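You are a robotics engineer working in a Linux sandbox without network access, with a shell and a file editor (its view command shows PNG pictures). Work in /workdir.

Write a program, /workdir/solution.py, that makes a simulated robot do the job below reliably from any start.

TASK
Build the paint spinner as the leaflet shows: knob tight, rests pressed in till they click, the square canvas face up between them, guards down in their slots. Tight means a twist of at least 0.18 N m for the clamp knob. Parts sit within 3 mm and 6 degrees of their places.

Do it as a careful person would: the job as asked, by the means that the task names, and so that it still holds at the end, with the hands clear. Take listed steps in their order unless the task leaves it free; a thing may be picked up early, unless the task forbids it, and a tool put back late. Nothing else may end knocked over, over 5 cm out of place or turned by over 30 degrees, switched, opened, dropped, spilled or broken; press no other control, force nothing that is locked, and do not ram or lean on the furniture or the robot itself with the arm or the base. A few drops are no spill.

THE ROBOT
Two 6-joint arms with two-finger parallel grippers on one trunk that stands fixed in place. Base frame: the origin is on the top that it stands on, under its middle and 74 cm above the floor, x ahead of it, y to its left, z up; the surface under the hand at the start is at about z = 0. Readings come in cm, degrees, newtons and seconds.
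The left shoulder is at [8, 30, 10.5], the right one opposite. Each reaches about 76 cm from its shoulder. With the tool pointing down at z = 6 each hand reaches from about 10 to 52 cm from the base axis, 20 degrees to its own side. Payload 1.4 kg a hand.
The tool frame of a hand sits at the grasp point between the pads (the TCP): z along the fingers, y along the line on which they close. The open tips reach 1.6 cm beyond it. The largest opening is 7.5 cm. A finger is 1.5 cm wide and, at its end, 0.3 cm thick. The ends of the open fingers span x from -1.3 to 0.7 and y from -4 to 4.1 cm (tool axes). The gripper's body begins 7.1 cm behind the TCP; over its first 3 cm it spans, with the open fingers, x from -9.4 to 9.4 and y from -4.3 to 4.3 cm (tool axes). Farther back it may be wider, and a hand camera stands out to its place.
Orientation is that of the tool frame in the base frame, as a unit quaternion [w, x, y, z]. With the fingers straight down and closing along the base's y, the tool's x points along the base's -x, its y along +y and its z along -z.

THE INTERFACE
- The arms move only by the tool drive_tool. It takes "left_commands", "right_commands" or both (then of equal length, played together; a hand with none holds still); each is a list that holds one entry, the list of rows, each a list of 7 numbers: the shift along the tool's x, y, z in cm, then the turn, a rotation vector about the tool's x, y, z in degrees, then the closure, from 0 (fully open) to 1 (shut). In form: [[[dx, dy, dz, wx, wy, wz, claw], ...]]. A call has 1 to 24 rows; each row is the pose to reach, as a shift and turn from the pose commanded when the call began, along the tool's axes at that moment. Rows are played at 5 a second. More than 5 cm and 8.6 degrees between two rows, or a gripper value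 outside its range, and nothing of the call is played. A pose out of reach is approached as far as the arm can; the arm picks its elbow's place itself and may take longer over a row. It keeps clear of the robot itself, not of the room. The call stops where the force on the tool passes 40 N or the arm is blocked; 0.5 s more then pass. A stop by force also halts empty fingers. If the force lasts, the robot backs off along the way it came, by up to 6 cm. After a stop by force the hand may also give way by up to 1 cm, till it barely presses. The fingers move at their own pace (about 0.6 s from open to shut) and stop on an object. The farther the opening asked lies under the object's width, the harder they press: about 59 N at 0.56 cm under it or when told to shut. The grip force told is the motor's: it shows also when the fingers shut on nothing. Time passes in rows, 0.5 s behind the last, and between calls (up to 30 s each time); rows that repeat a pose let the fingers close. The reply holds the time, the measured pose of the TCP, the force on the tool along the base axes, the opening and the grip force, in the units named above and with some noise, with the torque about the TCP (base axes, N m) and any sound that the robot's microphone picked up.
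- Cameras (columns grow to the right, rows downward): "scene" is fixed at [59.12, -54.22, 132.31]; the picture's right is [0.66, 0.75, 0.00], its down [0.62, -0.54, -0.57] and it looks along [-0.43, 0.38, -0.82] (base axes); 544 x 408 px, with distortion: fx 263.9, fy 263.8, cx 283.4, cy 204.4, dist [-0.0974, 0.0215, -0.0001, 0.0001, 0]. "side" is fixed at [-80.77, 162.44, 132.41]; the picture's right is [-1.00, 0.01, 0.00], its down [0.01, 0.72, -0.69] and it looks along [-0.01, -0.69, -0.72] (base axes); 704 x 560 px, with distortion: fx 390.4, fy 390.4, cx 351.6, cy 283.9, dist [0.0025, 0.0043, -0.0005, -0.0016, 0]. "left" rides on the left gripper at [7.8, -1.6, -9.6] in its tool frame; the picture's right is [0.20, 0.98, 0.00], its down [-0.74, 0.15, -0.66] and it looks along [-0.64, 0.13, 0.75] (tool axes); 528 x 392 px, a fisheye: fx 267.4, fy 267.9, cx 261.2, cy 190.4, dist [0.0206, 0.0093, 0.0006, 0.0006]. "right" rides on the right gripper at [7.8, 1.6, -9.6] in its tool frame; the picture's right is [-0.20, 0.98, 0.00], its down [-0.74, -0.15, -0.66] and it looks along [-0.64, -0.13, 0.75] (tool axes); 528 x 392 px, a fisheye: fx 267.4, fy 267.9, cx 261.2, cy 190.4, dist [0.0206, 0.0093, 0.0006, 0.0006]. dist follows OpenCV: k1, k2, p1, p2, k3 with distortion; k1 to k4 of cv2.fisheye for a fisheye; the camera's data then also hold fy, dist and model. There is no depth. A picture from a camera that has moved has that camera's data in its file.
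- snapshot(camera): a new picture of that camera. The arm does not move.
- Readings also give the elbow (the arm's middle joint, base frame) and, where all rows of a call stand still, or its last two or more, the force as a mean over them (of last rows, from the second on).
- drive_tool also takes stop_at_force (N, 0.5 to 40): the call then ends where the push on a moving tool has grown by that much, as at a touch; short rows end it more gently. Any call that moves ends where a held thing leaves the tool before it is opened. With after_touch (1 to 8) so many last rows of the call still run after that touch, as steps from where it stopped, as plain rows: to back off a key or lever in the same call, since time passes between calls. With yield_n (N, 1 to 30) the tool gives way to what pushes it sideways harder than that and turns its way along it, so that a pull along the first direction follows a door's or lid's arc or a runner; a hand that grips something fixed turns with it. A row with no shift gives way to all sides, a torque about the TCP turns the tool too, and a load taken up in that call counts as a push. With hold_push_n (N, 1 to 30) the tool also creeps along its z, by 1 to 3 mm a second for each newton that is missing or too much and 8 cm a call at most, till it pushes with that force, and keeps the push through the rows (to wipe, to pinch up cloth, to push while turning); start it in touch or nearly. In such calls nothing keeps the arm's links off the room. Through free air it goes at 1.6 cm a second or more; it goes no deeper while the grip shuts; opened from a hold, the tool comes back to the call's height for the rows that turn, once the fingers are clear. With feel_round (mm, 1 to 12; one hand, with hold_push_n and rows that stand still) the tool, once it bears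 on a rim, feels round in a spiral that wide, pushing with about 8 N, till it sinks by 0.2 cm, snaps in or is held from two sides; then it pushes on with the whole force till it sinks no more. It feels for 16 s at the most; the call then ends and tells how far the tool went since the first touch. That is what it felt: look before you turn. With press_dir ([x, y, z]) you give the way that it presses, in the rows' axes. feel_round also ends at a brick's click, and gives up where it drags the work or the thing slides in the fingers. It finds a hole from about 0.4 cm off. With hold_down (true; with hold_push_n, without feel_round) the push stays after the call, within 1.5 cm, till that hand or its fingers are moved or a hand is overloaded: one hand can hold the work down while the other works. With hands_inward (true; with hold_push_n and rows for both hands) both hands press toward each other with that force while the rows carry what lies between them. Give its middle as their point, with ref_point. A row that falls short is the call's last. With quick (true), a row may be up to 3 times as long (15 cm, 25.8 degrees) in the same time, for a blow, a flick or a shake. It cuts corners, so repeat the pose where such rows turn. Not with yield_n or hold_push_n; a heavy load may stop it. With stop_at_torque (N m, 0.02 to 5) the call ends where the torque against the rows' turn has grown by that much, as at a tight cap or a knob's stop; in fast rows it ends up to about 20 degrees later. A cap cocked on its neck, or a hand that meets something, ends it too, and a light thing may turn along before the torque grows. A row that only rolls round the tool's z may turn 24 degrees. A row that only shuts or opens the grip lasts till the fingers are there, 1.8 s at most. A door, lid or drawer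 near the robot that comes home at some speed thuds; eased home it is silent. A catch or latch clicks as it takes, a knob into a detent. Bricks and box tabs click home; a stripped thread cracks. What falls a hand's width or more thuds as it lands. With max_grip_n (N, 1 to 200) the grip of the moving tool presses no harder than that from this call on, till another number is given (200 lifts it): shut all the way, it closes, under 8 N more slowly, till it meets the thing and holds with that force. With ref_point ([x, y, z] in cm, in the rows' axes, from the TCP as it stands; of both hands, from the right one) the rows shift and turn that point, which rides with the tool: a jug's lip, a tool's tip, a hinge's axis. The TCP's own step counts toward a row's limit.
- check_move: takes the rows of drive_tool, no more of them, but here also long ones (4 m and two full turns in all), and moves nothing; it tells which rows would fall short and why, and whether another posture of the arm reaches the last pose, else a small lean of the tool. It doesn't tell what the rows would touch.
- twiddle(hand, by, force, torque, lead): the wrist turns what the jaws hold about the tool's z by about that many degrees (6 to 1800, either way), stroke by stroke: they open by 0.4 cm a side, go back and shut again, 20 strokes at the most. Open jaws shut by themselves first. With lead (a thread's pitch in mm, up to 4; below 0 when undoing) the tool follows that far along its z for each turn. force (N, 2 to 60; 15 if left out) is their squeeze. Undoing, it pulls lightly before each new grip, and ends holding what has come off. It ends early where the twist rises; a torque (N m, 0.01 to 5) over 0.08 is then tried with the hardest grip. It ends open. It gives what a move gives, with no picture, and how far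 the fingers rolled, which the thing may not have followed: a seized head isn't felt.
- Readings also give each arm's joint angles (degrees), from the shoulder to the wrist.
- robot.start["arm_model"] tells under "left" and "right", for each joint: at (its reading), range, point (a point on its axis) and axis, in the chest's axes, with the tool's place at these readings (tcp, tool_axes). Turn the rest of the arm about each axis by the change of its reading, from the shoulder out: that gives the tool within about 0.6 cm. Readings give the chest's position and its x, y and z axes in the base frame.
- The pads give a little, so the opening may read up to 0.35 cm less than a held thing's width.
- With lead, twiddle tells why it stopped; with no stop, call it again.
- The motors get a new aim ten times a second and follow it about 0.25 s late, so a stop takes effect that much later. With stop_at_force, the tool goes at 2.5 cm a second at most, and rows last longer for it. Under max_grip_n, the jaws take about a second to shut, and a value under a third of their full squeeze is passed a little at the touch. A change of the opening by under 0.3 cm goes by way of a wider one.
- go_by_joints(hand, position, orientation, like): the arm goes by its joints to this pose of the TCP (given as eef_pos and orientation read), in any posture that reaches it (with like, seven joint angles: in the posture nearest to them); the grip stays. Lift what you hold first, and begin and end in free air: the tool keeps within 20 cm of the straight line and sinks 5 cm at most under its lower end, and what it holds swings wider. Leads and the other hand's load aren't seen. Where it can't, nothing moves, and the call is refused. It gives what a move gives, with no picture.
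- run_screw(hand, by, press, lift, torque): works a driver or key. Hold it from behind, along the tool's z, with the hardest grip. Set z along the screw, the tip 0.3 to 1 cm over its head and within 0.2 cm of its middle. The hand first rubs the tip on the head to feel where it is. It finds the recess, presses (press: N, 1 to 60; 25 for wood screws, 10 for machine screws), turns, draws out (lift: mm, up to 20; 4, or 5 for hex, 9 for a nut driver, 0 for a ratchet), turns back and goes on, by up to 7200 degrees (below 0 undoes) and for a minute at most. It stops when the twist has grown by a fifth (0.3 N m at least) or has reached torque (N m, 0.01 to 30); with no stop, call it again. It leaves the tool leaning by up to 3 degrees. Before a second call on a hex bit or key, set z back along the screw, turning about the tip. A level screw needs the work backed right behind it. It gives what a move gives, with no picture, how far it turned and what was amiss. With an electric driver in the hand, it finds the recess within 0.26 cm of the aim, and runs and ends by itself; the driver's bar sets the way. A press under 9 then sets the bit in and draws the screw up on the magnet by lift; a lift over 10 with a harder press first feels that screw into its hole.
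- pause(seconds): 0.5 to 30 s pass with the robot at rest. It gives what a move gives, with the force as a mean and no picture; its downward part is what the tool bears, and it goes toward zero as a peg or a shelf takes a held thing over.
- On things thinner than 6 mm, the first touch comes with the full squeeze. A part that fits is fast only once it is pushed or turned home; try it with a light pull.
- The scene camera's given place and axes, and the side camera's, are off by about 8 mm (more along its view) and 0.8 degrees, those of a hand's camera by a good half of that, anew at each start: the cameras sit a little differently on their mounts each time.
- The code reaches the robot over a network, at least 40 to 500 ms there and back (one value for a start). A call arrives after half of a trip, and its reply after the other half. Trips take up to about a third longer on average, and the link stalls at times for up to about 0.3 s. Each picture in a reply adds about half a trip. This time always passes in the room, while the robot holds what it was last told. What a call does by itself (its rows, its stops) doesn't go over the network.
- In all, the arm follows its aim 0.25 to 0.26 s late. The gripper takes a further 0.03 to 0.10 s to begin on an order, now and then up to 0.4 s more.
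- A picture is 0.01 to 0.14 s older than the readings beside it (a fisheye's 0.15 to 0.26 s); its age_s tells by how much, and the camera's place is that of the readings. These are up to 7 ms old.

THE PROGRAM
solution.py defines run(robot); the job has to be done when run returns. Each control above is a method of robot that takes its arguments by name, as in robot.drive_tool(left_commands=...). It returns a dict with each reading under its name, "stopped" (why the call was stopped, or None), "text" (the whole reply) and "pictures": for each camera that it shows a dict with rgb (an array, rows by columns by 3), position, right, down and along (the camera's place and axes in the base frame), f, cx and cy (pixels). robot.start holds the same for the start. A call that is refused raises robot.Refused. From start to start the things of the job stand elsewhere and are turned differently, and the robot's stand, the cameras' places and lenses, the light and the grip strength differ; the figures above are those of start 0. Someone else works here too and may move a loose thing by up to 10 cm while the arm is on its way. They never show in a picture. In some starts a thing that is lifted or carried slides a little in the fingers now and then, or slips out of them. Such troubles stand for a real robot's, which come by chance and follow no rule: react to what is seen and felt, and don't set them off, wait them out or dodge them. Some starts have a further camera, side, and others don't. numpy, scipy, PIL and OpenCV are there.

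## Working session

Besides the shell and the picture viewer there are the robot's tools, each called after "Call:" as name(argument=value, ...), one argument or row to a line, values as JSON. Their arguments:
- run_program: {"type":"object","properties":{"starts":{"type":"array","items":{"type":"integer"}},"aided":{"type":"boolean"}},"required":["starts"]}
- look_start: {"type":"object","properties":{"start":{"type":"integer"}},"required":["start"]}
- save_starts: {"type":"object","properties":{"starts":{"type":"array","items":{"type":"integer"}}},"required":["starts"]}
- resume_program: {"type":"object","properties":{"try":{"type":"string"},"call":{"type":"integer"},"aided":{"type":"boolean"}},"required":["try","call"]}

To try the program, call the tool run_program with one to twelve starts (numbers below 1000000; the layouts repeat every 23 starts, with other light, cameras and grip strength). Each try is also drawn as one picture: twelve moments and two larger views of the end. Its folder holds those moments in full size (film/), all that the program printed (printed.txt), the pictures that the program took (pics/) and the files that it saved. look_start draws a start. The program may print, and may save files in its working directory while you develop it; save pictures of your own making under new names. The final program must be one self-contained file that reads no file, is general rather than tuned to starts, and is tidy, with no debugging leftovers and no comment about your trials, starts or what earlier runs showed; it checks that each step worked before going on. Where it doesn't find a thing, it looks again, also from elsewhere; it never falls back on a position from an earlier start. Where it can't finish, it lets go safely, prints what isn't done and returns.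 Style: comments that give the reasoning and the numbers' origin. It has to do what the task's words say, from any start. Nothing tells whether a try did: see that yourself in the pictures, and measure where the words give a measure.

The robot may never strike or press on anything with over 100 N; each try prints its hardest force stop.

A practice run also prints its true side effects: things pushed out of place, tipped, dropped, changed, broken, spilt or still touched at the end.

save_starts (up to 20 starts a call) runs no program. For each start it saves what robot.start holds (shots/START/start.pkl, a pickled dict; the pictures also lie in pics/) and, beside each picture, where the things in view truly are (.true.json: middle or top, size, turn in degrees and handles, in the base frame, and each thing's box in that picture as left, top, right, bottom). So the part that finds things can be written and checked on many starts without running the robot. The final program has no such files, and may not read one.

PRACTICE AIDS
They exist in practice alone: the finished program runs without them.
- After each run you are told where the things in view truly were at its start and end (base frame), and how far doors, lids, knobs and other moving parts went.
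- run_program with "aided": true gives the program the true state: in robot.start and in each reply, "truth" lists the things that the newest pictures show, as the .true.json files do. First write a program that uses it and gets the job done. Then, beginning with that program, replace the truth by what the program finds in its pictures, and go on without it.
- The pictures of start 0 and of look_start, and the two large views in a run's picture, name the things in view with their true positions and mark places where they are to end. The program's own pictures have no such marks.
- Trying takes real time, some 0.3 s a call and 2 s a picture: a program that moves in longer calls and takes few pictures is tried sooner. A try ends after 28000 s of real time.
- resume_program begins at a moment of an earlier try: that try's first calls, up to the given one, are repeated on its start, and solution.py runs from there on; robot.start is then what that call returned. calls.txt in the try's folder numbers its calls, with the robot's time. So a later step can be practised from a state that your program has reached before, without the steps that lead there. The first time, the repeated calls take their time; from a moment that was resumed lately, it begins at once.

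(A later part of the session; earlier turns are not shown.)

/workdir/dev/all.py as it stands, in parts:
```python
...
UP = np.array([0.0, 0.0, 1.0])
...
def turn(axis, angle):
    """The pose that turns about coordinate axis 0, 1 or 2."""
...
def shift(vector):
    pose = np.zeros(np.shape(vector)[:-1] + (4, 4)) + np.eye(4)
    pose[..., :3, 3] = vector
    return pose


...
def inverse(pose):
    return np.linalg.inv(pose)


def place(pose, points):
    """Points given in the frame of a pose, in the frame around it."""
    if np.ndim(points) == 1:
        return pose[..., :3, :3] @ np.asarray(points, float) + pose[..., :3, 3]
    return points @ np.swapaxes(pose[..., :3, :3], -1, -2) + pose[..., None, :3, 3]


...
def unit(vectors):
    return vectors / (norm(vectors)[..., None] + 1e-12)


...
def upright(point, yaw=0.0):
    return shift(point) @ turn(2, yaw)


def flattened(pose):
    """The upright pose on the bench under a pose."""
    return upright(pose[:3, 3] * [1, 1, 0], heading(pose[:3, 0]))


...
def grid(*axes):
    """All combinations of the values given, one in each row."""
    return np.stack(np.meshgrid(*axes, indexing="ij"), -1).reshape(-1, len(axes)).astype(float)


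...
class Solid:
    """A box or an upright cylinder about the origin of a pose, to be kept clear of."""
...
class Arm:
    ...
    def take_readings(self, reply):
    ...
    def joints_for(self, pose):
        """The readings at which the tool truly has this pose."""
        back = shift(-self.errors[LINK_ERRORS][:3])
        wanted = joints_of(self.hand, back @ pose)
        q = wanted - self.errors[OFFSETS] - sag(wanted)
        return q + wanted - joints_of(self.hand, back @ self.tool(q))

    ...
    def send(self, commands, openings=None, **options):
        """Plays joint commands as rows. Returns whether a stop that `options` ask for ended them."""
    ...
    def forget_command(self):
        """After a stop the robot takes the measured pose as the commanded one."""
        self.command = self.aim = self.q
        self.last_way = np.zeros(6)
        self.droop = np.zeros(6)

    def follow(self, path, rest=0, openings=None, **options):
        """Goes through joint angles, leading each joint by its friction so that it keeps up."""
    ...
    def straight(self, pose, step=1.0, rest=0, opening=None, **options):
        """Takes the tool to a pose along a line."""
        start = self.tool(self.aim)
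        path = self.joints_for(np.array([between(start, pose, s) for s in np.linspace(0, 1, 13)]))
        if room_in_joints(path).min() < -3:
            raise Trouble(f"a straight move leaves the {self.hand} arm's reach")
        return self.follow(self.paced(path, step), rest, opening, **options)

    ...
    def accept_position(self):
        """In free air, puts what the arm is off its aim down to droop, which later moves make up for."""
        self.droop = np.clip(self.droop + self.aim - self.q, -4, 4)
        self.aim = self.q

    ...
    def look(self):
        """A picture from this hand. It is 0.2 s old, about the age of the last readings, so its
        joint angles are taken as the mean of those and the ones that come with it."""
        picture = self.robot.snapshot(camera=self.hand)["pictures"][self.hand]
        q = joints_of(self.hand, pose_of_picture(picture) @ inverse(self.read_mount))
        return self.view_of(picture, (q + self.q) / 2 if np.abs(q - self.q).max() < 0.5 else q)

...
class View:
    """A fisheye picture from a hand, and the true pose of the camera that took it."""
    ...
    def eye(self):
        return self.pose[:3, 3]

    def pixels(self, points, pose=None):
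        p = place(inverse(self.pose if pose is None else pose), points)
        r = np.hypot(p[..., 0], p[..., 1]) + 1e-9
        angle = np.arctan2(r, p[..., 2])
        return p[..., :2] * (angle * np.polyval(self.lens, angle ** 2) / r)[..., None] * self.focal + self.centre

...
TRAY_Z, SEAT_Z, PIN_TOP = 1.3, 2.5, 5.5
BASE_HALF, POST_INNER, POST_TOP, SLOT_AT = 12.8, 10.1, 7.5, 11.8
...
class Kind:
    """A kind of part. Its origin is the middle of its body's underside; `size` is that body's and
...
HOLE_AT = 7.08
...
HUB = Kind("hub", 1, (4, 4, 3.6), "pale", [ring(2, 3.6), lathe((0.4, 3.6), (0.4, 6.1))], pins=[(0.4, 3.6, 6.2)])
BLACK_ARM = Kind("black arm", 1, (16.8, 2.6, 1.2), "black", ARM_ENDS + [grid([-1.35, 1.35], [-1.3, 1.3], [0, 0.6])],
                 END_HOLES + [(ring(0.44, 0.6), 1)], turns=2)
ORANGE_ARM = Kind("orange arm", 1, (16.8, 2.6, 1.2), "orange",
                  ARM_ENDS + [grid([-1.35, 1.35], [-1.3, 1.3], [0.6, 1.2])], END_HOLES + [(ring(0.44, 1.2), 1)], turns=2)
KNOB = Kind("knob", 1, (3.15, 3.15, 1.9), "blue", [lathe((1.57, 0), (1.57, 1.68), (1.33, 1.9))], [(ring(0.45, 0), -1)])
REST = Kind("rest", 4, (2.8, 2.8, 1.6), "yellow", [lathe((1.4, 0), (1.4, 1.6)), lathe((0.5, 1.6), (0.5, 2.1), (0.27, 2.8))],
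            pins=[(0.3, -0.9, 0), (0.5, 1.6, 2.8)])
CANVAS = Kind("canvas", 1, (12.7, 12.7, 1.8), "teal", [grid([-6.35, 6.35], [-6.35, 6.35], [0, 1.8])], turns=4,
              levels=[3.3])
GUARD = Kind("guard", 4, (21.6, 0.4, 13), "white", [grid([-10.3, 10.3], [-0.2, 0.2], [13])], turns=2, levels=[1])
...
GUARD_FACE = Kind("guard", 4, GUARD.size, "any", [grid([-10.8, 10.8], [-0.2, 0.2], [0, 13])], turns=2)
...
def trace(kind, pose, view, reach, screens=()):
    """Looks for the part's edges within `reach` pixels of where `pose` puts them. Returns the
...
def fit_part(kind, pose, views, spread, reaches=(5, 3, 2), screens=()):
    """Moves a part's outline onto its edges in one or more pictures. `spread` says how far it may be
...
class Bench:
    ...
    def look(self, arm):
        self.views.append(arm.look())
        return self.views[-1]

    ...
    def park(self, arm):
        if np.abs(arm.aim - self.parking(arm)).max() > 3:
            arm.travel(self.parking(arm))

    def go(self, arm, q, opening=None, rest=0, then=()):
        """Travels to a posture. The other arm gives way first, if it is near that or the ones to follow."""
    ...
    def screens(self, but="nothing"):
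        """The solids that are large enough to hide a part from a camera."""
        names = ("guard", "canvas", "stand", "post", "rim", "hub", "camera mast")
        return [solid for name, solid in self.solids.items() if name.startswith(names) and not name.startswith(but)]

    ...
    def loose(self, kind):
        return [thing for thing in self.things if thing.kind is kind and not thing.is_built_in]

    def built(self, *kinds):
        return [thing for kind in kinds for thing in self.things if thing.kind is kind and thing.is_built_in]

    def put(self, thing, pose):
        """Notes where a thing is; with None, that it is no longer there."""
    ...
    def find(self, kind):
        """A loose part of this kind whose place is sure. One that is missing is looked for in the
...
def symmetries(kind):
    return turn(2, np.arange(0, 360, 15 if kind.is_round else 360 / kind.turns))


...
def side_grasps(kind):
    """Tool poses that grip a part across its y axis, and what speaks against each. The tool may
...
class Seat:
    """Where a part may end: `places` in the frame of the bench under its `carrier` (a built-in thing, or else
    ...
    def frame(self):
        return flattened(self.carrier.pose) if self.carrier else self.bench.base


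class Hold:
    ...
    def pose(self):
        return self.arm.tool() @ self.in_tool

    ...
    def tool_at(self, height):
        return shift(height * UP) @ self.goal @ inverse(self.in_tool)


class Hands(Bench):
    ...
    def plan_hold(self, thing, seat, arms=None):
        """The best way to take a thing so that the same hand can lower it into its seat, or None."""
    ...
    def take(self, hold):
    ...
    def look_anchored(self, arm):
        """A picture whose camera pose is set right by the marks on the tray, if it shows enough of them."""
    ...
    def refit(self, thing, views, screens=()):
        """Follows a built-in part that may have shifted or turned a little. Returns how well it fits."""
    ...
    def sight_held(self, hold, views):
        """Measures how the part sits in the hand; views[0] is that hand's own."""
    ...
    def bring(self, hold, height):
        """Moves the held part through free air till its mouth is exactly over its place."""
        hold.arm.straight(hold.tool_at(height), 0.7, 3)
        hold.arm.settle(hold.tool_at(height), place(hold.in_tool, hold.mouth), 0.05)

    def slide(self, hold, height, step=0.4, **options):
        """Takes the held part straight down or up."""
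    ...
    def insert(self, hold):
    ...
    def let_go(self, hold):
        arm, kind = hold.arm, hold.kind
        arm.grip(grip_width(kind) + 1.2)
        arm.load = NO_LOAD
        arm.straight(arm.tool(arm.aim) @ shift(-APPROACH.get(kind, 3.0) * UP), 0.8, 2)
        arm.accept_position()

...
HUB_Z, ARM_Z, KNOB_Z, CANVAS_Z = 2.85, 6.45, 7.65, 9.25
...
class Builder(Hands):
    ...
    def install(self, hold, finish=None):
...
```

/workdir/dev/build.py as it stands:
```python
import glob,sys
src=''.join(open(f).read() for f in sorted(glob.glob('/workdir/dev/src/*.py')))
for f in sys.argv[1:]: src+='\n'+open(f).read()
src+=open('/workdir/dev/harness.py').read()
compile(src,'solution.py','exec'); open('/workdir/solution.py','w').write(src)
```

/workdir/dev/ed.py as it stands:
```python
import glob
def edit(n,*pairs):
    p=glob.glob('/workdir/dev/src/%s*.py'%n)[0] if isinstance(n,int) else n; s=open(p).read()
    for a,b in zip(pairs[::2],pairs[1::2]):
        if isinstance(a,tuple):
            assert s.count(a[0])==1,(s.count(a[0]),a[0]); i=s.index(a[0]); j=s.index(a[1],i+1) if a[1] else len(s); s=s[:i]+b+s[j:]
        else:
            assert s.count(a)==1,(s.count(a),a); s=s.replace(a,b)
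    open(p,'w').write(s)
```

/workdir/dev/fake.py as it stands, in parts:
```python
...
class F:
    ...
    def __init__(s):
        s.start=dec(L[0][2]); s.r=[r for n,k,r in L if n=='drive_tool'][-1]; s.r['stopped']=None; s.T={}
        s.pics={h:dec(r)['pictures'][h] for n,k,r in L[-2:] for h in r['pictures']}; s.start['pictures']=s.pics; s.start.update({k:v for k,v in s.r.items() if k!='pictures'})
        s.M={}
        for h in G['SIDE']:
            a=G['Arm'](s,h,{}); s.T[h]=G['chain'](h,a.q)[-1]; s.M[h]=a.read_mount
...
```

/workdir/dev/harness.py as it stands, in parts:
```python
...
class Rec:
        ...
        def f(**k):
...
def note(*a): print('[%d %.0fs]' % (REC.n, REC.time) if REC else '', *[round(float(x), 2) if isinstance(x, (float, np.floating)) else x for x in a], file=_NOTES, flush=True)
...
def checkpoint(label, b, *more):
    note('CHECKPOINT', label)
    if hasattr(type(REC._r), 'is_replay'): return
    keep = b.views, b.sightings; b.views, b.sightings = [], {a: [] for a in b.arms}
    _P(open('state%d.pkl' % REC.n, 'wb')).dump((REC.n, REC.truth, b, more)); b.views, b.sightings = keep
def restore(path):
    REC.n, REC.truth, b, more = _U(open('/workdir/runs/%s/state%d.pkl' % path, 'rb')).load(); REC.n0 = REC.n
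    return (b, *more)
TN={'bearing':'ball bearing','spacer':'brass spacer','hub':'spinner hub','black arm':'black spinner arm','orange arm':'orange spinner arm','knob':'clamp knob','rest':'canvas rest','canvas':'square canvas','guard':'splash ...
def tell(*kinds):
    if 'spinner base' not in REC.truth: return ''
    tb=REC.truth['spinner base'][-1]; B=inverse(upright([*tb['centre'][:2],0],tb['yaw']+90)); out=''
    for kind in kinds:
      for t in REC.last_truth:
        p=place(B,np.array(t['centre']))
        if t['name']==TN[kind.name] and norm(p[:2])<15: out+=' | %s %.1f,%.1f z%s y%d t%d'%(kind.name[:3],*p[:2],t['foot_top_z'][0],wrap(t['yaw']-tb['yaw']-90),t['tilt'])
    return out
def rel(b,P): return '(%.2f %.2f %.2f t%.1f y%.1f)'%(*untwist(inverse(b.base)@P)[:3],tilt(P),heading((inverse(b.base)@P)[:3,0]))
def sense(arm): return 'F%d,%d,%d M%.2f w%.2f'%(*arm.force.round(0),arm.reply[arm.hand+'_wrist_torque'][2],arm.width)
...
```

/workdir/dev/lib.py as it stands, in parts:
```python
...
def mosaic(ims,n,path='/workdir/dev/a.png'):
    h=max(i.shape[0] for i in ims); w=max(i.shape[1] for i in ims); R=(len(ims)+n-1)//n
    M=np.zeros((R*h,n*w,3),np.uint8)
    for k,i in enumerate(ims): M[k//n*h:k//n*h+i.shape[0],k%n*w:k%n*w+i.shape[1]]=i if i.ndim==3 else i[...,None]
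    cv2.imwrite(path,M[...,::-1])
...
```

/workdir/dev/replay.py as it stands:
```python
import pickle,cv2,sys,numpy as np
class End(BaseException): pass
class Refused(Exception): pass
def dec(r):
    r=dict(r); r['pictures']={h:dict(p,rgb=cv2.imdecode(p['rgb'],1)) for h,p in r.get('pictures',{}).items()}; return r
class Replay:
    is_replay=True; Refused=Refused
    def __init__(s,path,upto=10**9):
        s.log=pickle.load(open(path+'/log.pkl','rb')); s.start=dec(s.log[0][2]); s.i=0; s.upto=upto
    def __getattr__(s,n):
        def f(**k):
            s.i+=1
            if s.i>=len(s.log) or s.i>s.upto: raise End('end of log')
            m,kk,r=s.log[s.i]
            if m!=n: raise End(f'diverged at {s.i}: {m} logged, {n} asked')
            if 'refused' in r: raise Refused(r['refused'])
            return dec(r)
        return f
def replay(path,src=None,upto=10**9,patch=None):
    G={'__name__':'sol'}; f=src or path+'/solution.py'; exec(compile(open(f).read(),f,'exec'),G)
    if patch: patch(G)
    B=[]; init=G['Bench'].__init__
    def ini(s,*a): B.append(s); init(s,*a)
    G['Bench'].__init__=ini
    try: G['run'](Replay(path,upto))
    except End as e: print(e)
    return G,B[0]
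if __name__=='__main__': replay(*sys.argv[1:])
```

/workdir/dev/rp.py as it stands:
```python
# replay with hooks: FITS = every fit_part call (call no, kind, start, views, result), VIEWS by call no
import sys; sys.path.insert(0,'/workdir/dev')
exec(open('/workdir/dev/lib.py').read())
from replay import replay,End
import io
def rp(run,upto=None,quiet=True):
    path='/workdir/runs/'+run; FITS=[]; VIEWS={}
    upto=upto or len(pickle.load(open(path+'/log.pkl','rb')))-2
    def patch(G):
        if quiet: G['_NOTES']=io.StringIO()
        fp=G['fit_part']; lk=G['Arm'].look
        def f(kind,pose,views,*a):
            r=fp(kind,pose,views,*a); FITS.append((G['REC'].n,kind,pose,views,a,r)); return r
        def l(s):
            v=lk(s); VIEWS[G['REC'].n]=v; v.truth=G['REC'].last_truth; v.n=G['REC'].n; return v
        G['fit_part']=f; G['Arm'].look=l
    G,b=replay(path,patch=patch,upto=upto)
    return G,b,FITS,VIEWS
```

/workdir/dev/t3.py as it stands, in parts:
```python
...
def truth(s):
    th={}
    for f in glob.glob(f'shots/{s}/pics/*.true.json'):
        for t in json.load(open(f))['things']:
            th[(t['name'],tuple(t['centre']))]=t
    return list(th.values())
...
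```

View /workdir/dev/a.png

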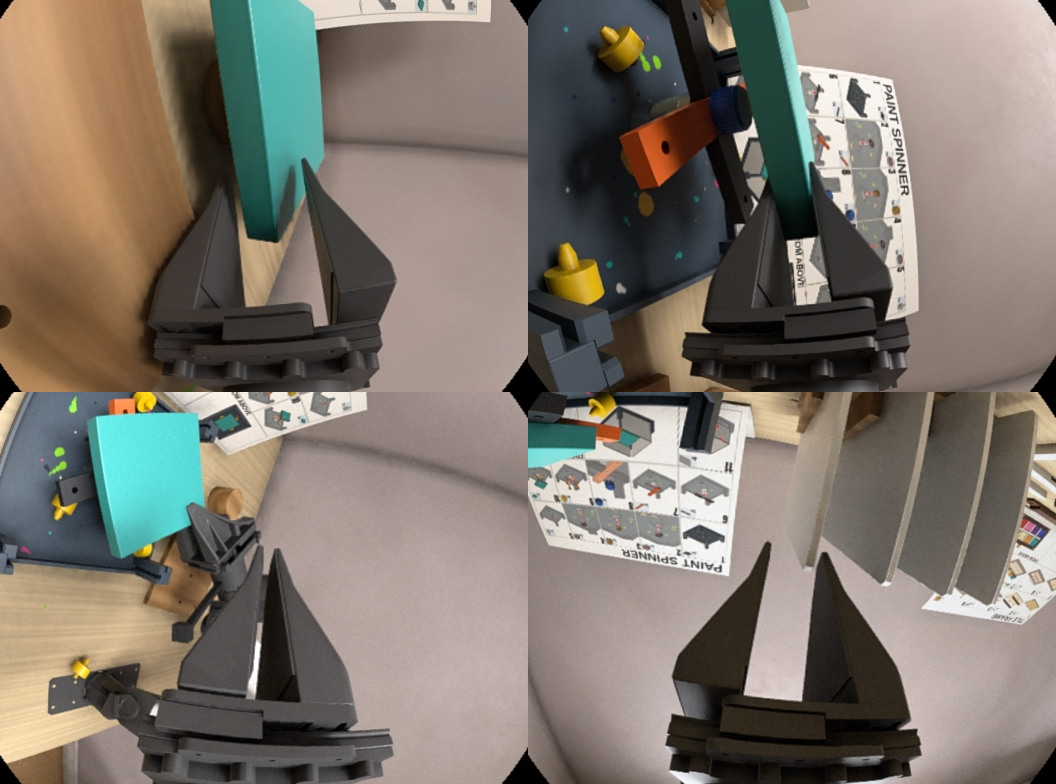

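```bash
cd /workdir && cat > /tmp/e.py <<'E'
import sys; sys.path.insert(0,'/workdir/dev')
from ed import edit
edit(40,'''        shapes = self.pieces + [rim for rim, way in self.holes if way * unit(eye - rim[0])[2] > 0.3]''',
'''        pieces = self.pieces_seen(eye)
        shapes = pieces + [rim for rim, way in self.holes if way * unit(eye - rim[0])[2] > 0.3]''',
'is_hole = number >= len(self.pieces)','is_hole = number >= len(pieces)',
'hulls[number + 1:len(self.pieces)]','hulls[number + 1:len(pieces)]',
'''    def outline(self, eye):''','''    def pieces_seen(self, eye):
        return self.pieces

    def outline(self, eye):''',
'''# Sizes as measured in close''','''class Sheet(Kind):
    """A thin plate: besides its outline, both borders of each narrow face that looks at the camera count."""

    def outline(self, eye):
        half, found = self.size / 2, []
        for axis, way, side in itertools.product((0, 2), (-1, 1), (-1, 1)):
            if way * (eye - self.middle)[axis] > half[axis] + 1 or side * eye[1] > 0:
                # The corners are rounded, so the last 1.2 cm of each edge are left out.
                along = np.eye(3)[2 - axis]
                steps = np.arange(1.2 - half @ along, half @ along - 1.2, 0.4)
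                points = self.middle + half * (way * np.eye(3)[axis] + [0, side, 0]) + np.outer(steps, along)
                found.append(np.c_[points, np.outer(np.sign(np.cross(along, points - eye) @ [0, side, 0]), along)])
        found = np.vstack(found)
        return found[:, :3], found[:, 3:], np.zeros(len(found), bool)


# Sizes as measured in close''',
'GUARD_FACE = Kind(','GUARD_FACE = Sheet(')
edit(40,'''        pieces = self.pieces_seen(eye)
        shapes = pieces +''','''        shapes = self.pieces +''','number >= len(pieces)','number >= len(self.pieces)','1:len(pieces)]','1:len(self.pieces)]','''    def pieces_seen(self, eye):
        return self.pieces

''','')
edit(60,'kind, view, screens = hold.kind, hold.arm.look(), self.screens(hold.kind.name)','kind, view, screens = GUARD_FACE if hold.kind is GUARD else hold.kind, hold.arm.look(), self.screens(hold.thing.name)',
'.max() > 0.5 and sighting','.max() > 0.9 and sighting',
'[0.25, 0.25, 0.2, 1, 1, 0.01 if kind.is_round else 5]','[0.25, 0.25, *([0.04, 0.3, 0.3] if " arm" in kind.name else [0.2, 1, 1]), 0.01 if kind.is_round else 5]')
E
python3 /tmp/e.py; ls runs/019_start7/*.pkl | tr '\n' ' '; cat > dev/rq.py <<'E'
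# replay of a (possibly resumed) run with hooks, see rp.py
exec(open('/workdir/dev/rp.py').read())
E
cat > /tmp/a.py <<'E'
exec(open('/workdir/dev/lib.py').read())
def run(r): pass
exec(open('/workdir/dev/harness.py').read())
sys.path.insert(0,'/workdir/dev'); from replay import dec
L=pickle.load(open('runs/019_start7/log.pkl','rb'))
class R: start=dec(L[0][2]); Refused=ValueError
REC=Rec(R); b,=restore(('019_start7',597)); a=b.left
a.take_readings(L[599-354][2]); v=View(dec(L[600-354][2])['pictures']['left'],a,a.q)
ims=[]
for g in b.loose(GUARD):
    F=[fit_part(GUARD_FACE,shift([x,y,0])@g.pose,[v],[.5,.5,.15,.02,.02,3],(8,5,3,2),b.screens(g.name)) for x,y in grid([0,-.5,.5],[0,-.5,.5])]
    print(g.name,g.middle,[(round(s,2),(p-g.pose)[:2,3]) for p,s in F]); P=max(F,key=lambda f:f[1])[0]
    tr=trace(GUARD_FACE,P,v,2.5,b.screens(g.name)); im=ims[0] if ims else cv2.resize(v.rgb,None,fx=2,fy=2); ims=[im]
    if tr:
      for p,m in zip(v.pixels(place(P,tr[0])),tr[3]): cv2.circle(im,tuple(((p*2+.5)*8).round().astype(int)),7,(int(255*(1-m)),int(255*m),255*int(m<.5)),-1,cv2.LINE_AA,3)
mosaic([im[:460,400:]],1)
E
python3 /tmp/a.py | sed 's/np.float64//g; s/array//g'
```

```text
runs/019_start7/log.pkl runs/019_start7/state400.pkl runs/019_start7/state430.pkl runs/019_start7/state466.pkl runs/019_start7/state507.pkl runs/019_start7/state565.pkl runs/019_start7/state590.pkl runs/019_start7/state597.pkl guard 102 [44.34 10.51  7.51] [((0.68), ([0.1 , 0.26])), ((0.02), ([ 0.7 , -0.39])), ((-0.03), ([ 0.13, -0.16])), ((-0.04), ([ 0.15, -0.22])), ((0.69), ([-0.24, -0.14])), ((0.36), ([-0.56,  0.49])), ((0.02), ([ 0.67, -0.29])), ((0.42), ([0.43, 0.03])), ((0.69), ([0.32, 0.52]))]
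guard 103 [44.07 14.68  7.51] [((0.47), ([ 0.3 , -0.05])), ((0.61), ([ 0.62, -0.11])), ((0.41), ([-0.1 ,  0.07])), ((0.35), ([-0.4 ,  0.11])), ((0.43), ([ 0.21, -0.02])), ((0.34), ([-0.73,  0.09])), ((0.62), ([0.61, 0.03])), ((0.24), ([ 0.65, -0.73])), ((0.36), ([0.42, 0.03]))]
guard 100 [44.5   2.47  7.51] [((0.39), ([-0.14,  0.3 ])), ((0.09), ([-0.25, -0.08])), ((0.24), ([-0.47,  0.38])), ((0.38), ([-0.31,  0.27])), ((0.14), ([-1.42, -0.08])), ((0.31), ([-1.16,  0.32])), ((0.25), ([1.27, 0.31])), ((0.04), ([ 0.54, -0.28])), ((0.39), ([0.14, 0.36]))]
guard 101 [44.4   6.56  7.5 ] [((0.67), ([0.1 , 0.33])), ((0.4), ([0.57, 0.1 ])), ((0.57), ([-0.05,  0.6 ])), ((0.19), ([0.05, 0.47])), ((0.67), ([-0.24,  0.11])), ((0.53), ([-0.57,  0.38])), ((0.67), ([0.31, 0.45])), ((0.52), ([0.56, 0.18])), ((0.05), ([0.8 , 0.77]))]
```

View /workdir/dev/a.png

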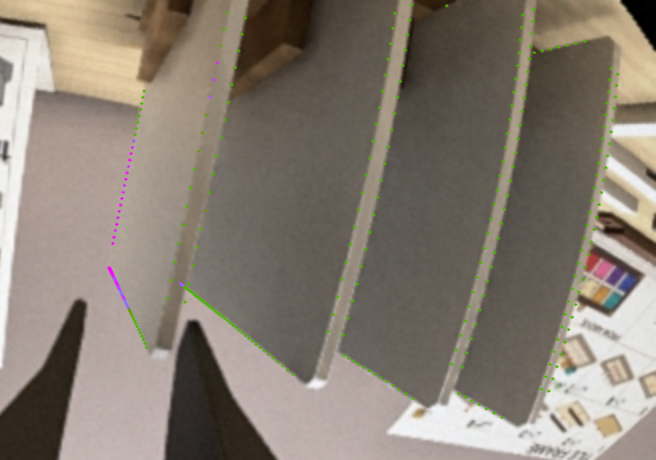

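```bash
cd /workdir && rm dev/rq.py && cat > /tmp/e.py <<'E'
import sys; sys.path.insert(0,'/workdir/dev')
from ed import edit
edit(60,'0.15 if slant < 1 else 0.5, slant, slant,','0.15 if slant < 1 else 0.5, slant + (kind is GUARD_FACE), slant,')
edit(70,('    def plan_pinch','    def knob_stroke'),'''    def rest_seat(self, carrier, end):
        lean = shift([HOLE_AT, 0, KNOB_Z - 0.9]) @ turn(1, 12) @ shift(0.9 * UP)
        turns = symmetries(REST)
        return Seat(self, carrier, turn(2, end) @ lean @ turns, 0.9, turns[:, 0, 1] ** 2)

''')
E
python3 /tmp/e.py; cat > dev/x/e11.py <<'E'
FEEL=False
def run(robot):
    global FEEL
    b,h=restore(('017_start7',354)); arm=h.arm; b.sightings={a:[] for a in b.arms}
    axis=shift(arm.tool()[:3,3]*0+place(arm.tool()@inverse(side_grasps(KNOB)[0][15]),np.zeros(3))); T=arm.tool()
    arm.follow(arm.joints_for(axis@turn(2,-np.arange(4,33,4))@inverse(axis)@T),2); note('more',sense(arm),tell(KNOB,BLACK_ARM,HUB))
    arm.follow([arm.q],1); h.mouth=0*UP; b.let_go(h); arm.other.straight(arm.other.tool()@shift(-5*UP),1)
    h.thing.is_built_in=True; b.put(h.thing,b.base@shift([-.1,0,7.65]))
    V=[b.look_anchored(a) for a in b.arms]
    for th in b.built(BLACK_ARM,ORANGE_ARM):
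        t=REC.truth[TN[th.kind.name]][-1]; b.put(th,upright([*th.pose[:2,3],ARM_Z],t['yaw'])); b.refit(th,V,[arm])
    b.park(b.left)
    def sight(h):
        v=[b.look_anchored(h.arm)]; b.sight_held(h,v); body=Solid(h.pose@shift(h.kind.middle),h.kind.size/2)
        for th in b.built(BLACK_ARM,ORANGE_ARM):
            b.put(th,shift(ARM_Z*UP)@flattened(th.pose)); b.refit(th,v,[body])
    for i,(th,end) in enumerate(itertools.product(b.built(ORANGE_ARM,BLACK_ARM),(0,180))):
        h=b.plan_hold(b.find(REST),b.rest_seat(th,end)); arm=h.arm
        note('==',h.thing.name,arm.hand,h.cost,h.taking[:3,2],rel(b,h.goal),rel(b,th.pose))
        b.take(h); b.go(arm,arm.joints_for(h.tool_at(3.4)),None,2); arm.accept_position()
        def say(w): note(w,'tip',rel(b,h.pose@shift(h.mouth)),sense(arm),tell(th.kind,REST)); return 'click' in arm.reply['text']
        for k,off in enumerate([(0,0),(0,.15),(0,-.15)]):
            sight(h); b.bring(h,1.3); b.sight_held(h,[b.look_anchored(arm)]); b.bring(h,1.15)
            F=h.seat.frame@turn(2,end)@shift([.7,0,3.4])
            def to(a,d,step=.35):
                tool=arm.tool(arm.aim); p=place(F@turn(1,a),[HOLE_AT-.7+off[0],off[1],KNOB_Z-3.4-d])
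                arm.straight(shift(p-place(tool@h.in_tool,h.mouth))@tool,step,2); return say('to %s %s want %s'%(a,d,place(inverse(b.base),p)))
            ok=False
            for a,d in [(0,0),(4,.1),(9,.2),(10,.7),(11,1.2),(12,1.6),(13,2),(13,2.4)]:
                ok=to(a,d)
                if a in (4,9): arm.look()
                if ok or arm.force[2]>23: break
            if not ok:
                to(10,.6); arm.send(np.array([arm.command]*2),hold_push_n=20,feel_round=3); ok=say('felt')
                arm.forget_command(); arm.send(np.linspace(arm.q,arm.joints_for(shift(UP)@arm.tool()),4)[1:],stop_at_force=.5); say('synced')
            if ok: break
            b.slide(h,3.4,.7); arm.accept_position()
        if not ok: return
        to(10,.9,.6); arm.straight(F@turn(1,-9)@inverse(F)@arm.tool(arm.aim),.6,2); say('back')
        b.let_go(h); h.thing.is_built_in=True; b.put(h.thing,h.seat.frame@turn(2,end)@shift([HOLE_AT,0,KNOB_Z]))
        V=[b.look_anchored(arm)]
        for t in b.built(BLACK_ARM,ORANGE_ARM,REST): b.refit(t,V)
    checkpoint('pressed',b)
    c=b.find(CANVAS); th=b.built(ORANGE_ARM)[0]
    h=b.plan_hold(c,Seat(b,th,shift(CANVAS_Z*UP)@symmetries(CANVAS),1.2))
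    if h: b.install(h)
    for yaw in (0,-90,90,180):
        s=Seat(b,None,turn(2,yaw)@shift([SLOT_AT,0,TRAY_Z])@turn(2,90)@symmetries(GUARD),POST_TOP-TRAY_Z)
        H=[h for h in [b.plan_hold(g,s) for g in b.loose(GUARD)] if h]; note('guards',yaw,[round(h.cost,1) for h in H])
        if H: b.install(min(H,key=lambda h:h.cost))
E
python3 dev/build.py dev/x/e11.py && sed -i "s/s.r\['stopped'\]=None;/s.r['stopped']=None; s.r['text']+=' click';/" dev/fake.py && (timeout 280 python3 dev/fake.py 017_start7 2>&1 | grep -v "anchor\|CHECK\|refit\|text:\|sight\|held" | cut -c1-150 | tail -32)
```

```text
[470 971s] to 10 0.9 want [-5.23  5.53  5.59] tip (-5.23 5.48 5.41 t11.7 y-47.5) F-3,0,1 M-0.02 w0.00  | bla -0.1,-0.2 z6.5 y-48 t1
[471 974s] back tip (-5.24 5.07 6.58 t2.1 y-46.8) F-3,0,1 M-0.02 w0.00  | bla -0.1,-0.2 z6.5 y-48 t1
[474 977s] == canvas 104 right 5.23 [ 0.98  0.   -0.21] [-5.39 -3.4   0.96] 2.9 (-0.12 -0.10 9.53 t2.5 y43.9)
[483 995s] gripped 0.0 [ 0.02  0.   -0.13  0.   -0.29  0.  ]
[498 1021s] slide 0.6 (-0.13 -0.11 10.08 t2.8 y43.1) F-3,0,1 M-0.02 w0.00 
[499 1023s] slide -0.4 (-0.13 -0.11 9.08 t2.8 y43.1) F-3,0,1 M-0.02 w0.00 
[500 1025s] slide -0.35 (-0.16 -0.10 9.19 t2.8 y43.2) F-3,0,1 M-0.02 w0.00 
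[504 1029s] guards 0 [np.float64(3.9)]
[504 1029s] == guard 100 left 3.86 [ 0.95  0.   -0.31] [-4.74  0.   11.42] 2.6 (11.80 0.00 1.30 t0.0 y-90.0)
[521 1060s] gripped 0.0 [-0.23  0.   -0.02 -0.   -0.96  0.  ]
[540 1093s] slide 5.6 (12.00 -0.18 7.05 t1.5 y-89.4) F1,0,1 M0.00 w0.00 
[541 1098s] slide -0.4 (11.94 -0.12 0.65 t1.3 y-89.4) F1,0,1 M0.00 w0.00 
[542 1100s] slide -0.55 (11.94 -0.12 0.51 t1.3 y-89.4) F1,0,1 M0.00 w0.00 
[546 1103s] guards -90 [np.float64(1.5), np.float64(2.1), np.float64(1.0)]
[546 1103s] == guard 101 right 0.98 [ 0.67  0.   -0.74] [-1.9   0.   11.96] 2.6 (0.00 -11.80 1.30 t0.0 y0.0)
[564 1134s] gripped 0.0 [ 0.01 -0.    0.05 -0.    1.17 -0.  ]
[581 1167s] slide 5.6 (0.02 -11.80 7.10 t1.3 y1.1) F-3,0,1 M-0.02 w0.00 
[582 1172s] slide -0.4 (-0.00 -11.80 0.90 t1.3 y1.1) F-3,0,1 M-0.02 w0.00 
[583 1174s] slide -0.3 (-0.29 -11.76 1.02 t1.5 y1.1) F-3,0,1 M-0.02 w0.00 
[587 1177s] guards 90 [np.float64(1.5), np.float64(1.4)]
[587 1177s] == guard 103 left 1.41 [ 0.74  0.   -0.67] [-1.87  0.   11.88] 2.6 (0.00 11.80 1.30 t0.0 y-0.0)
[599 1198s] gripped 0.0 [ 0.05  0.   -0.09  0.   -0.17 -0.  ]
[614 1224s] slide 5.6 (-0.01 11.84 6.89 t1.4 y0.7) F1,0,1 M0.00 w0.00 
[615 1228s] slide -0.4 (-0.08 11.95 0.86 t1.4 y0.7) F1,0,1 M0.00 w0.00 
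[616 1230s] slide -0.34 (-0.20 12.18 0.95 t1.2 y0.7) F1,0,1 M0.00 w0.00 
[620 1234s] guards 180 [np.float64(0.9)]
[620 1234s] == guard 102 left 0.91 [ 0.67  0.   -0.74] [-1.9   0.   11.96] 2.6 (-11.80 0.00 1.30 t0.0 y-90.0)
[631 1251s] gripped 0.0 [ 0.04  0.   -0.1   0.   -0.08 -0.  ]
[646 1280s] slide 5.6 (-11.81 0.02 6.89 t1.3 y-90.7) F1,0,1 M0.00 w0.00 
[647 1285s] slide -0.4 (-11.87 0.11 0.86 t1.3 y-90.7) F1,0,1 M0.00 w0.00 
[648 1287s] slide -0.34 (-11.99 0.38 0.92 t1.2 y-90.7) F1,0,1 M0.00 w0.00 
[652 1290s] real 52 cpu 52 {'drive_tool': 0, 'snapshot': 0}
```

Call:
resume_program(
  try="017_start7",
  call=354,
  aided=true,
)

```text
start 7: the program ran to its end; ended at 934 s after 75 calls; force stops 0; side effects: spin rest is still touched; picture: runs/020_start7/film.png
truly, at the start (base frame, cm): spinner base middle [39.6, -20.1, 3.8], turned -87.0 degrees; ball bearing middle [20.0, -15.6, 0.4], turned 5.0 degrees; brass spacer middle [28.2, -41.2, 1.9], turned -172.0 degrees; spinner hub middle [12.5, -42.0, 3.1], turned 99.0 degrees; black spinner arm middle [22.2, 7.3, 0.6], turned 62.0 degrees; orange spinner arm middle [10.9, -12.7, 0.6], turned -118.0 degrees; square canvas middle [45.4, -48.7, 4.2], turned -103.0 degrees; splash guard middle [44.3, 14.6, 7.5], turned 1.0 degrees; splash guard middle [44.4, 10.6, 7.5], turned 1.0 degrees; splash guard middle [44.5, 6.6, 7.5], turned 1.0 degrees; splash guard middle [44.5, 2.6, 7.5], turned 1.0 degrees; clamp knob middle [33.6, -53.8, 2.2], turned 79.0 degrees; canvas rest middle [22.7, -45.8, 2.2], turned 79.0 degrees; canvas rest middle [21.6, -51.5, 2.2], turned 79.0 degrees; canvas rest middle [27.3, -52.6, 2.2], turned 79.0 degrees; short divider middle [41.5, 28.8, 0.5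], turned -90.0 degrees
truly, at the end (base frame, cm): spinner base middle [39.6, -20.1, 3.8], turned -87.0 degrees; ball bearing middle [39.6, -20.0, 2.9], turned -24.0 degrees; spinner hub middle [39.7, -20.0, 6.0], turned 144.0 degrees; black spinner arm middle [39.7, -20.1, 7.1], turned -11.0 degrees; orange spinner arm middle [39.7, -20.1, 7.1], turned -101.0 degrees; square canvas middle [45.4, -48.7, 4.2], turned -103.0 degrees; splash guard middle [44.3, 14.6, 7.5], turned 1.0 degrees; splash guard middle [44.4, 10.6, 7.5], turned 1.0 degrees; splash guard middle [44.5, 6.6, 7.5], turned 1.0 degrees; splash guard middle [44.5, 2.6, 7.5], turned 1.0 degrees; clamp knob middle [39.7, -20.0, 8.6], turned 128.0 degrees; canvas rest middle [33.5, -24.4, 3.1], turned 163.0 degrees; spinner parts board middle [28.9, -46.6, 0.6], turned -101.0 degrees; canvas block middle [45.4, -48.7, 2.4], turned 77.0 degrees; short frame rail middle [29.8, 32.5, 0.6], turned 0.0 degrees; short frame rail middle [29.8, 27.1, 0.6], turned 0.0 degrees
<run_path>.Trouble: stopped in row 2 (right hand): it sank and bears again, or is held from two sides; the commanded pose is now the measured one
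```

```bash
cd /workdir && grep -v "anchor\|CHECKPOINT\|sight rest" runs/020_start7/notes.txt | cut -c1-170 | head -90
```

```text
[355 779s] more F3,1,3 M0.38 w3.07  | kno -0.2,-0.1 z7.7 y78 t1 | bla -0.2,-0.2 z6.5 y-61 t1 | hub -0.2,-0.1 z2.9 y95 t1
[361 786s] refit black arm 0.35 (0.05 -0.23 6.36 t0.4 y-53.0)  | bla -0.1,-0.2 z6.5 y-53 t0
[361 786s] refit orange arm 0.69 (-0.01 -0.22 6.41 t0.4 y-142.7)  | ora -0.1,-0.2 z6.5 y-143 t0
[363 794s] == rest 115 right 0.05 [ 0.1   0.   -0.99] (-5.79 -4.62 7.63 t12.0 y37.3) (-0.01 -0.22 6.41 t0.4 y-142.7)
[368 804s] gripped 2.64 [-0.03  0.    0.22  0.   -0.05  0.  ]
[371 810s] held rest 0.43 [ 0.02  0.01 -0.01  0.11 -1.13  0.  ] (-6.82 -5.51 10.74 t13.2 y37.1)  | res -7.1,-5.5 z9.5 y160 t12
[371 810s] refit black arm 0.91 (0.05 -0.11 6.40 t0.1 y-52.6)  | bla -0.1,-0.2 z6.5 y-53 t0
[371 810s] refit orange arm 0.93 (-0.01 -0.18 6.45 t0.4 y-142.6)  | ora -0.1,-0.2 z6.5 y-143 t0
[374 814s] held rest 0.61 [-0.08  0.02  0.06 -0.46  0.89  0.  ] (-5.85 -4.54 8.84 t10.9 y37.4)  | res -6.0,-4.6 z7.6 y161 t11
[378 822s] to 0 0 want [-5.63 -4.49  7.65] tip (-5.62 -4.41 7.65 t12.3 y37.7) F2,0,1 M0.00 w2.64  | ora -0.1,-0.2 z6.4 y-141 t1 | res -5.9,-4.6 z7.2 y161 t12
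[379 824s] to 4 0.1 want [-5.85 -4.65  7.09] tip (-5.81 -4.60 7.05 t12.3 y37.6) F2,1,1 M-0.02 w2.64  | ora -0.2,-0.3 z5.7 y-141 t6 | res -6.2,-4.7 z6.6 y161 t12
[381 826s] to 9 0.2 want [-6.07 -4.82  6.4 ] tip (-5.98 -4.70 6.52 t12.5 y37.5) F1,0,5 M-0.01 w2.64  | ora -0.4,-0.4 z5.1 y-141 t10 | res -6.4,-4.8 z6.1 y161 t12
[383 828s] to 10 0.7 want [-6.05 -4.8   5.79] tip (-6.10 -4.74 6.07 t12.4 y37.4) F-2,-1,15 M-0.04 w2.64  | ora -0.5,-0.5 z4.7 y-141 t13 | res -6.4,-4.9 z5.8 y161 t12
[384 830s] to 11 1.2 want [-6.   -4.77  5.18] tip (-6.16 -4.73 5.65 t12.2 y37.6) F-3,-3,22 M0.01 w2.64  | ora -0.6,-0.5 z4.6 y-141 t14 | res -6.4,-5.0 z5.6 y160 t13
[385 832s] to 12 1.6 want [-5.96 -4.74  4.67] tip (-6.23 -4.96 5.34 t11.9 y37.5) F-5,-3,28 M0.05 w2.64  | ora -0.6,-0.6 z4.5 y-139 t14 | res -6.3,-5.2 z5.5 y160 t13
[386 834s] to 10 0.6 want [-6.06 -4.81  5.89] tip (-5.75 -5.10 6.24 t12.7 y37.4) F-3,-1,8 M-0.02 w2.64  | ora -0.5,-0.5 z4.9 y-137 t12 | res -6.1,-5.3 z5.9 y160 t13
[387 851s] text: the right tool went since the first touch: [0.18, -0.12, -0.14]
[387 851s] felt tip (-5.60 -5.23 6.09 t12.6 y38.8) F-2,-2,9 M0.01 w2.64  | ora -0.5,-0.5 z4.7 y-133 t13 | res -5.9,-5.5 z5.7 y162 t12
[388 852s] stopped: stopped in row 2 (right hand): the force on the tool changed by as much as was asked; the commanded pose now lies on the row's line, as far along as t
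[388 852s] synced tip (-5.55 -5.20 6.25 t12.7 y38.7) F0,-1,6 M0.01 w2.64  | ora -0.5,-0.5 z4.8 y-133 t12 | res -5.9,-5.4 z5.8 y161 t12
[389 854s] slide 3.4 (-5.79 -4.55 10.91 t12.5 y38.4) F-1,0,-2 M0.02 w2.64  | res -6.0,-4.6 z9.6 y161 t12
[390 854s] held rest 0.46 [ 0.08 -0.01 -0.08  0.27 -0.72  0.  ] (-5.72 -4.57 10.82 t13.1 y38.3)  | res -6.0,-4.6 z9.6 y161 t12
[390 854s] refit black arm 0.22 (-0.10 -0.03 6.41 t0.2 y-54.2)  | bla -0.1,-0.1 z6.5 y-43 t0
[390 854s] refit orange arm 0.17 (0.12 -0.36 6.46 t0.0 y-144.5)  | ora -0.1,-0.1 z6.5 y-133 t0
[396 864s] held rest 0.68 [-0.09  0.    0.09 -0.41  0.33  0.  ] (-5.86 -4.66 8.80 t11.5 y37.6)  | res -6.1,-4.7 z7.6 y161 t11
[399 869s] to 0 0 want [-5.54 -4.6   7.65] tip (-5.60 -4.54 7.74 t12.4 y37.5) F0,0,1 M-0.01 w2.64  | ora -0.1,-0.1 z6.5 y-133 t0 | res -5.9,-4.6 z7.4 y161 t12
[400 871s] to 4 0.1 want [-5.76 -4.77  7.09] tip (-5.76 -4.67 7.27 t12.6 y37.6) F3,0,1 M-0.05 w2.64  | ora -0.2,-0.2 z5.9 y-134 t4 | res -6.1,-4.7 z6.8 y161 t12
[402 873s] to 9 0.2 want [-5.98 -4.94  6.4 ] tip (-5.93 -4.86 6.63 t12.7 y37.7) F2,1,2 M-0.05 w2.64  | ora -0.3,-0.4 z5.2 y-133 t9 | res -6.3,-4.9 z6.2 y161 t12
[404 875s] to 10 0.7 want [-5.95 -4.92  5.79] tip (-6.04 -4.88 6.10 t12.3 y37.6) F-2,-1,10 M0.00 w2.64  | ora -0.5,-0.5 z4.7 y-133 t13 | res -6.4,-5.0 z5.8 y161 t12
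[405 877s] to 11 1.2 want [-5.91 -4.89  5.18] tip (-6.03 -4.99 5.78 t12.2 y37.5) F-2,-2,20 M0.04 w2.64  | ora -0.6,-0.6 z4.4 y-131 t15 | res -6.3,-5.2 z5.5 y161 t12
[406 879s] to 12 1.6 want [-5.87 -4.85  4.67] tip (-5.97 -5.15 5.41 t12.2 y37.6) F-3,-4,26 M0.06 w2.64  | ora -0.6,-0.6 z4.3 y-129 t15 | res -6.2,-5.4 z5.4 y161 t12
[407 881s] to 10 0.6 want [-5.97 -4.93  5.89] tip (-5.75 -5.13 6.34 t12.6 y37.6) F-2,-1,4 M-0.06 w2.64  | ora -0.4,-0.5 z4.9 y-130 t12 | res -6.1,-5.3 z5.9 y161 t12
[408 898s] text: the right tool went since the first touch: [0.05, -0.04, -0.12]
[408 898s] felt tip (-5.77 -5.11 6.10 t12.9 y37.4) F-2,-2,9 M0.05 w2.64  | ora -0.5,-0.6 z4.7 y-129 t13 | res -6.1,-5.3 z5.7 y160 t12
[409 899s] stopped: stopped in row 1 (right hand): the force on the tool changed by as much as was asked; the commanded pose now lies on the row's line, as far along as t
[409 899s] synced tip (-5.73 -5.12 6.27 t13.3 y37.3) F1,0,6 M-0.04 w2.64  | ora -0.4,-0.5 z4.8 y-129 t12 | res -6.1,-5.3 z5.9 y160 t13
[410 902s] slide 3.4 (-5.99 -4.57 10.85 t12.7 y37.7) F0,0,-2 M0.03 w2.64  | res -6.1,-4.6 z9.5 y161 t12
[411 902s] held rest 0.45 [ 0.09  0.   -0.07  0.2  -1.36  0.  ] (-5.94 -4.53 10.76 t14.1 y37.6)  | res -6.1,-4.6 z9.5 y161 t12
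[411 902s] refit black arm 0.26 (0.10 -0.04 6.44 t0.2 y-51.9)  | bla -0.0,-0.1 z6.5 y-39 t0
[411 902s] refit orange arm 0.29 (-0.30 -0.07 6.44 t0.2 y-143.1)  | ora -0.0,-0.1 z6.5 y-129 t0
[415 908s] held rest 0.66 [-0.07  0.    0.06  0.09  1.3  -0.  ] (-6.19 -4.36 8.84 t10.7 y37.0)  | res -6.3,-4.4 z7.6 y160 t10
[418 913s] to 0 0 want [-6.05 -4.2   7.65] tip (-6.05 -4.06 7.74 t12.3 y37.3) F3,0,1 M0.03 w2.64  | ora -0.0,-0.1 z6.5 y-129 t0 | res -6.3,-4.4 z7.3 y160 t12
[419 915s] to 4 0.1 want [-6.27 -4.37  7.09] tip (-6.22 -4.27 7.16 t12.3 y37.0) F2,0,1 M-0.02 w2.64  | ora -0.0,-0.1 z6.5 y-129 t0 | res -6.5,-4.5 z6.8 y160 t12
[421 917s] to 9 0.2 want [-6.5  -4.54  6.4 ] tip (-6.48 -4.52 6.45 t12.3 y37.0) F2,1,1 M0.00 w2.64  | ora -0.1,-0.2 z6.0 y-129 t4 | res -6.9,-4.6 z6.1 y160 t12
[423 919s] to 10 0.7 want [-6.47 -4.52  5.79] tip (-6.55 -4.54 5.79 t12.2 y37.1) F0,0,2 M-0.04 w2.64  | ora -0.3,-0.4 z5.4 y-129 t8 | res -6.9,-4.6 z5.4 y160 t12
[424 921s] to 11 1.2 want [-6.43 -4.48  5.18] tip (-6.66 -4.49 5.33 t11.5 y37.2) F-1,-1,6 M-0.02 w2.64  | ora -0.4,-0.5 z4.9 y-129 t11 | res -7.0,-4.7 z5.0 y160 t11
[425 923s] to 12 1.6 want [-6.38 -4.45  4.67] tip (-6.64 -4.63 5.00 t11.6 y37.1) F-2,-2,15 M-0.02 w2.64  | ora -0.5,-0.6 z4.6 y-128 t13 | res -6.9,-4.8 z4.7 y160 t11
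[426 925s] to 13 2 want [-6.33 -4.41  4.16] tip (-6.54 -4.77 4.65 t11.6 y37.0) F-4,-3,21 M-0.02 w2.64  | ora -0.5,-0.6 z4.4 y-126 t15 | res -6.8,-5.1 z4.6 y160 t11
[427 927s] to 13 2.4 want [-6.26 -4.36  3.77] tip (-6.29 -5.07 4.41 t11.5 y36.9) F-6,-4,25 M-0.05 w2.64  | ora -0.5,-0.7 z4.4 y-122 t15 | res -6.5,-5.4 z4.5 y159 t12
[428 930s] to 10 0.6 want [-6.48 -4.53  5.89] tip (-6.41 -4.58 5.95 t12.2 y37.0) F1,0,-2 M-0.03 w2.64  | ora -0.2,-0.4 z5.5 y-125 t7 | res -6.8,-4.8 z5.5 y160 t12
[429 934s] stopped: stopped in row 2 (right hand): it sank and bears again, or is held from two sides; the commanded pose is now the measured one
[429 934s] text: the right tool went since the first touch: [0.49, 0.8, -3.77]
[429 934s] Traceback (most recent call last):
  File "solution.py", line 1939, in run
    try: _run(REC)
         ~~~~^^^^^
  File "solution.py", line 1856, in run
    to(10,.6); arm.send(np.array([arm.command]*2),hold_push_n=20,feel_round=3); ok=say('felt')
               ~~~~~~~~^^^^^^^^^^^^^^^^^^^^^^^^^^^^^^^^^^^^^^^^^^^^^^^^^^^^^^^
  File "solution.py", line 423, in send
    raise Trouble(stopped)
<run_path>.Trouble: stopped in row 2 (right hand): it sank and bears again, or is held from two sides; the commanded pose is now the measured one

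[429 934s] real 239 cpu 3 {'drive_tool': 222, 'snapshot': 14}
```

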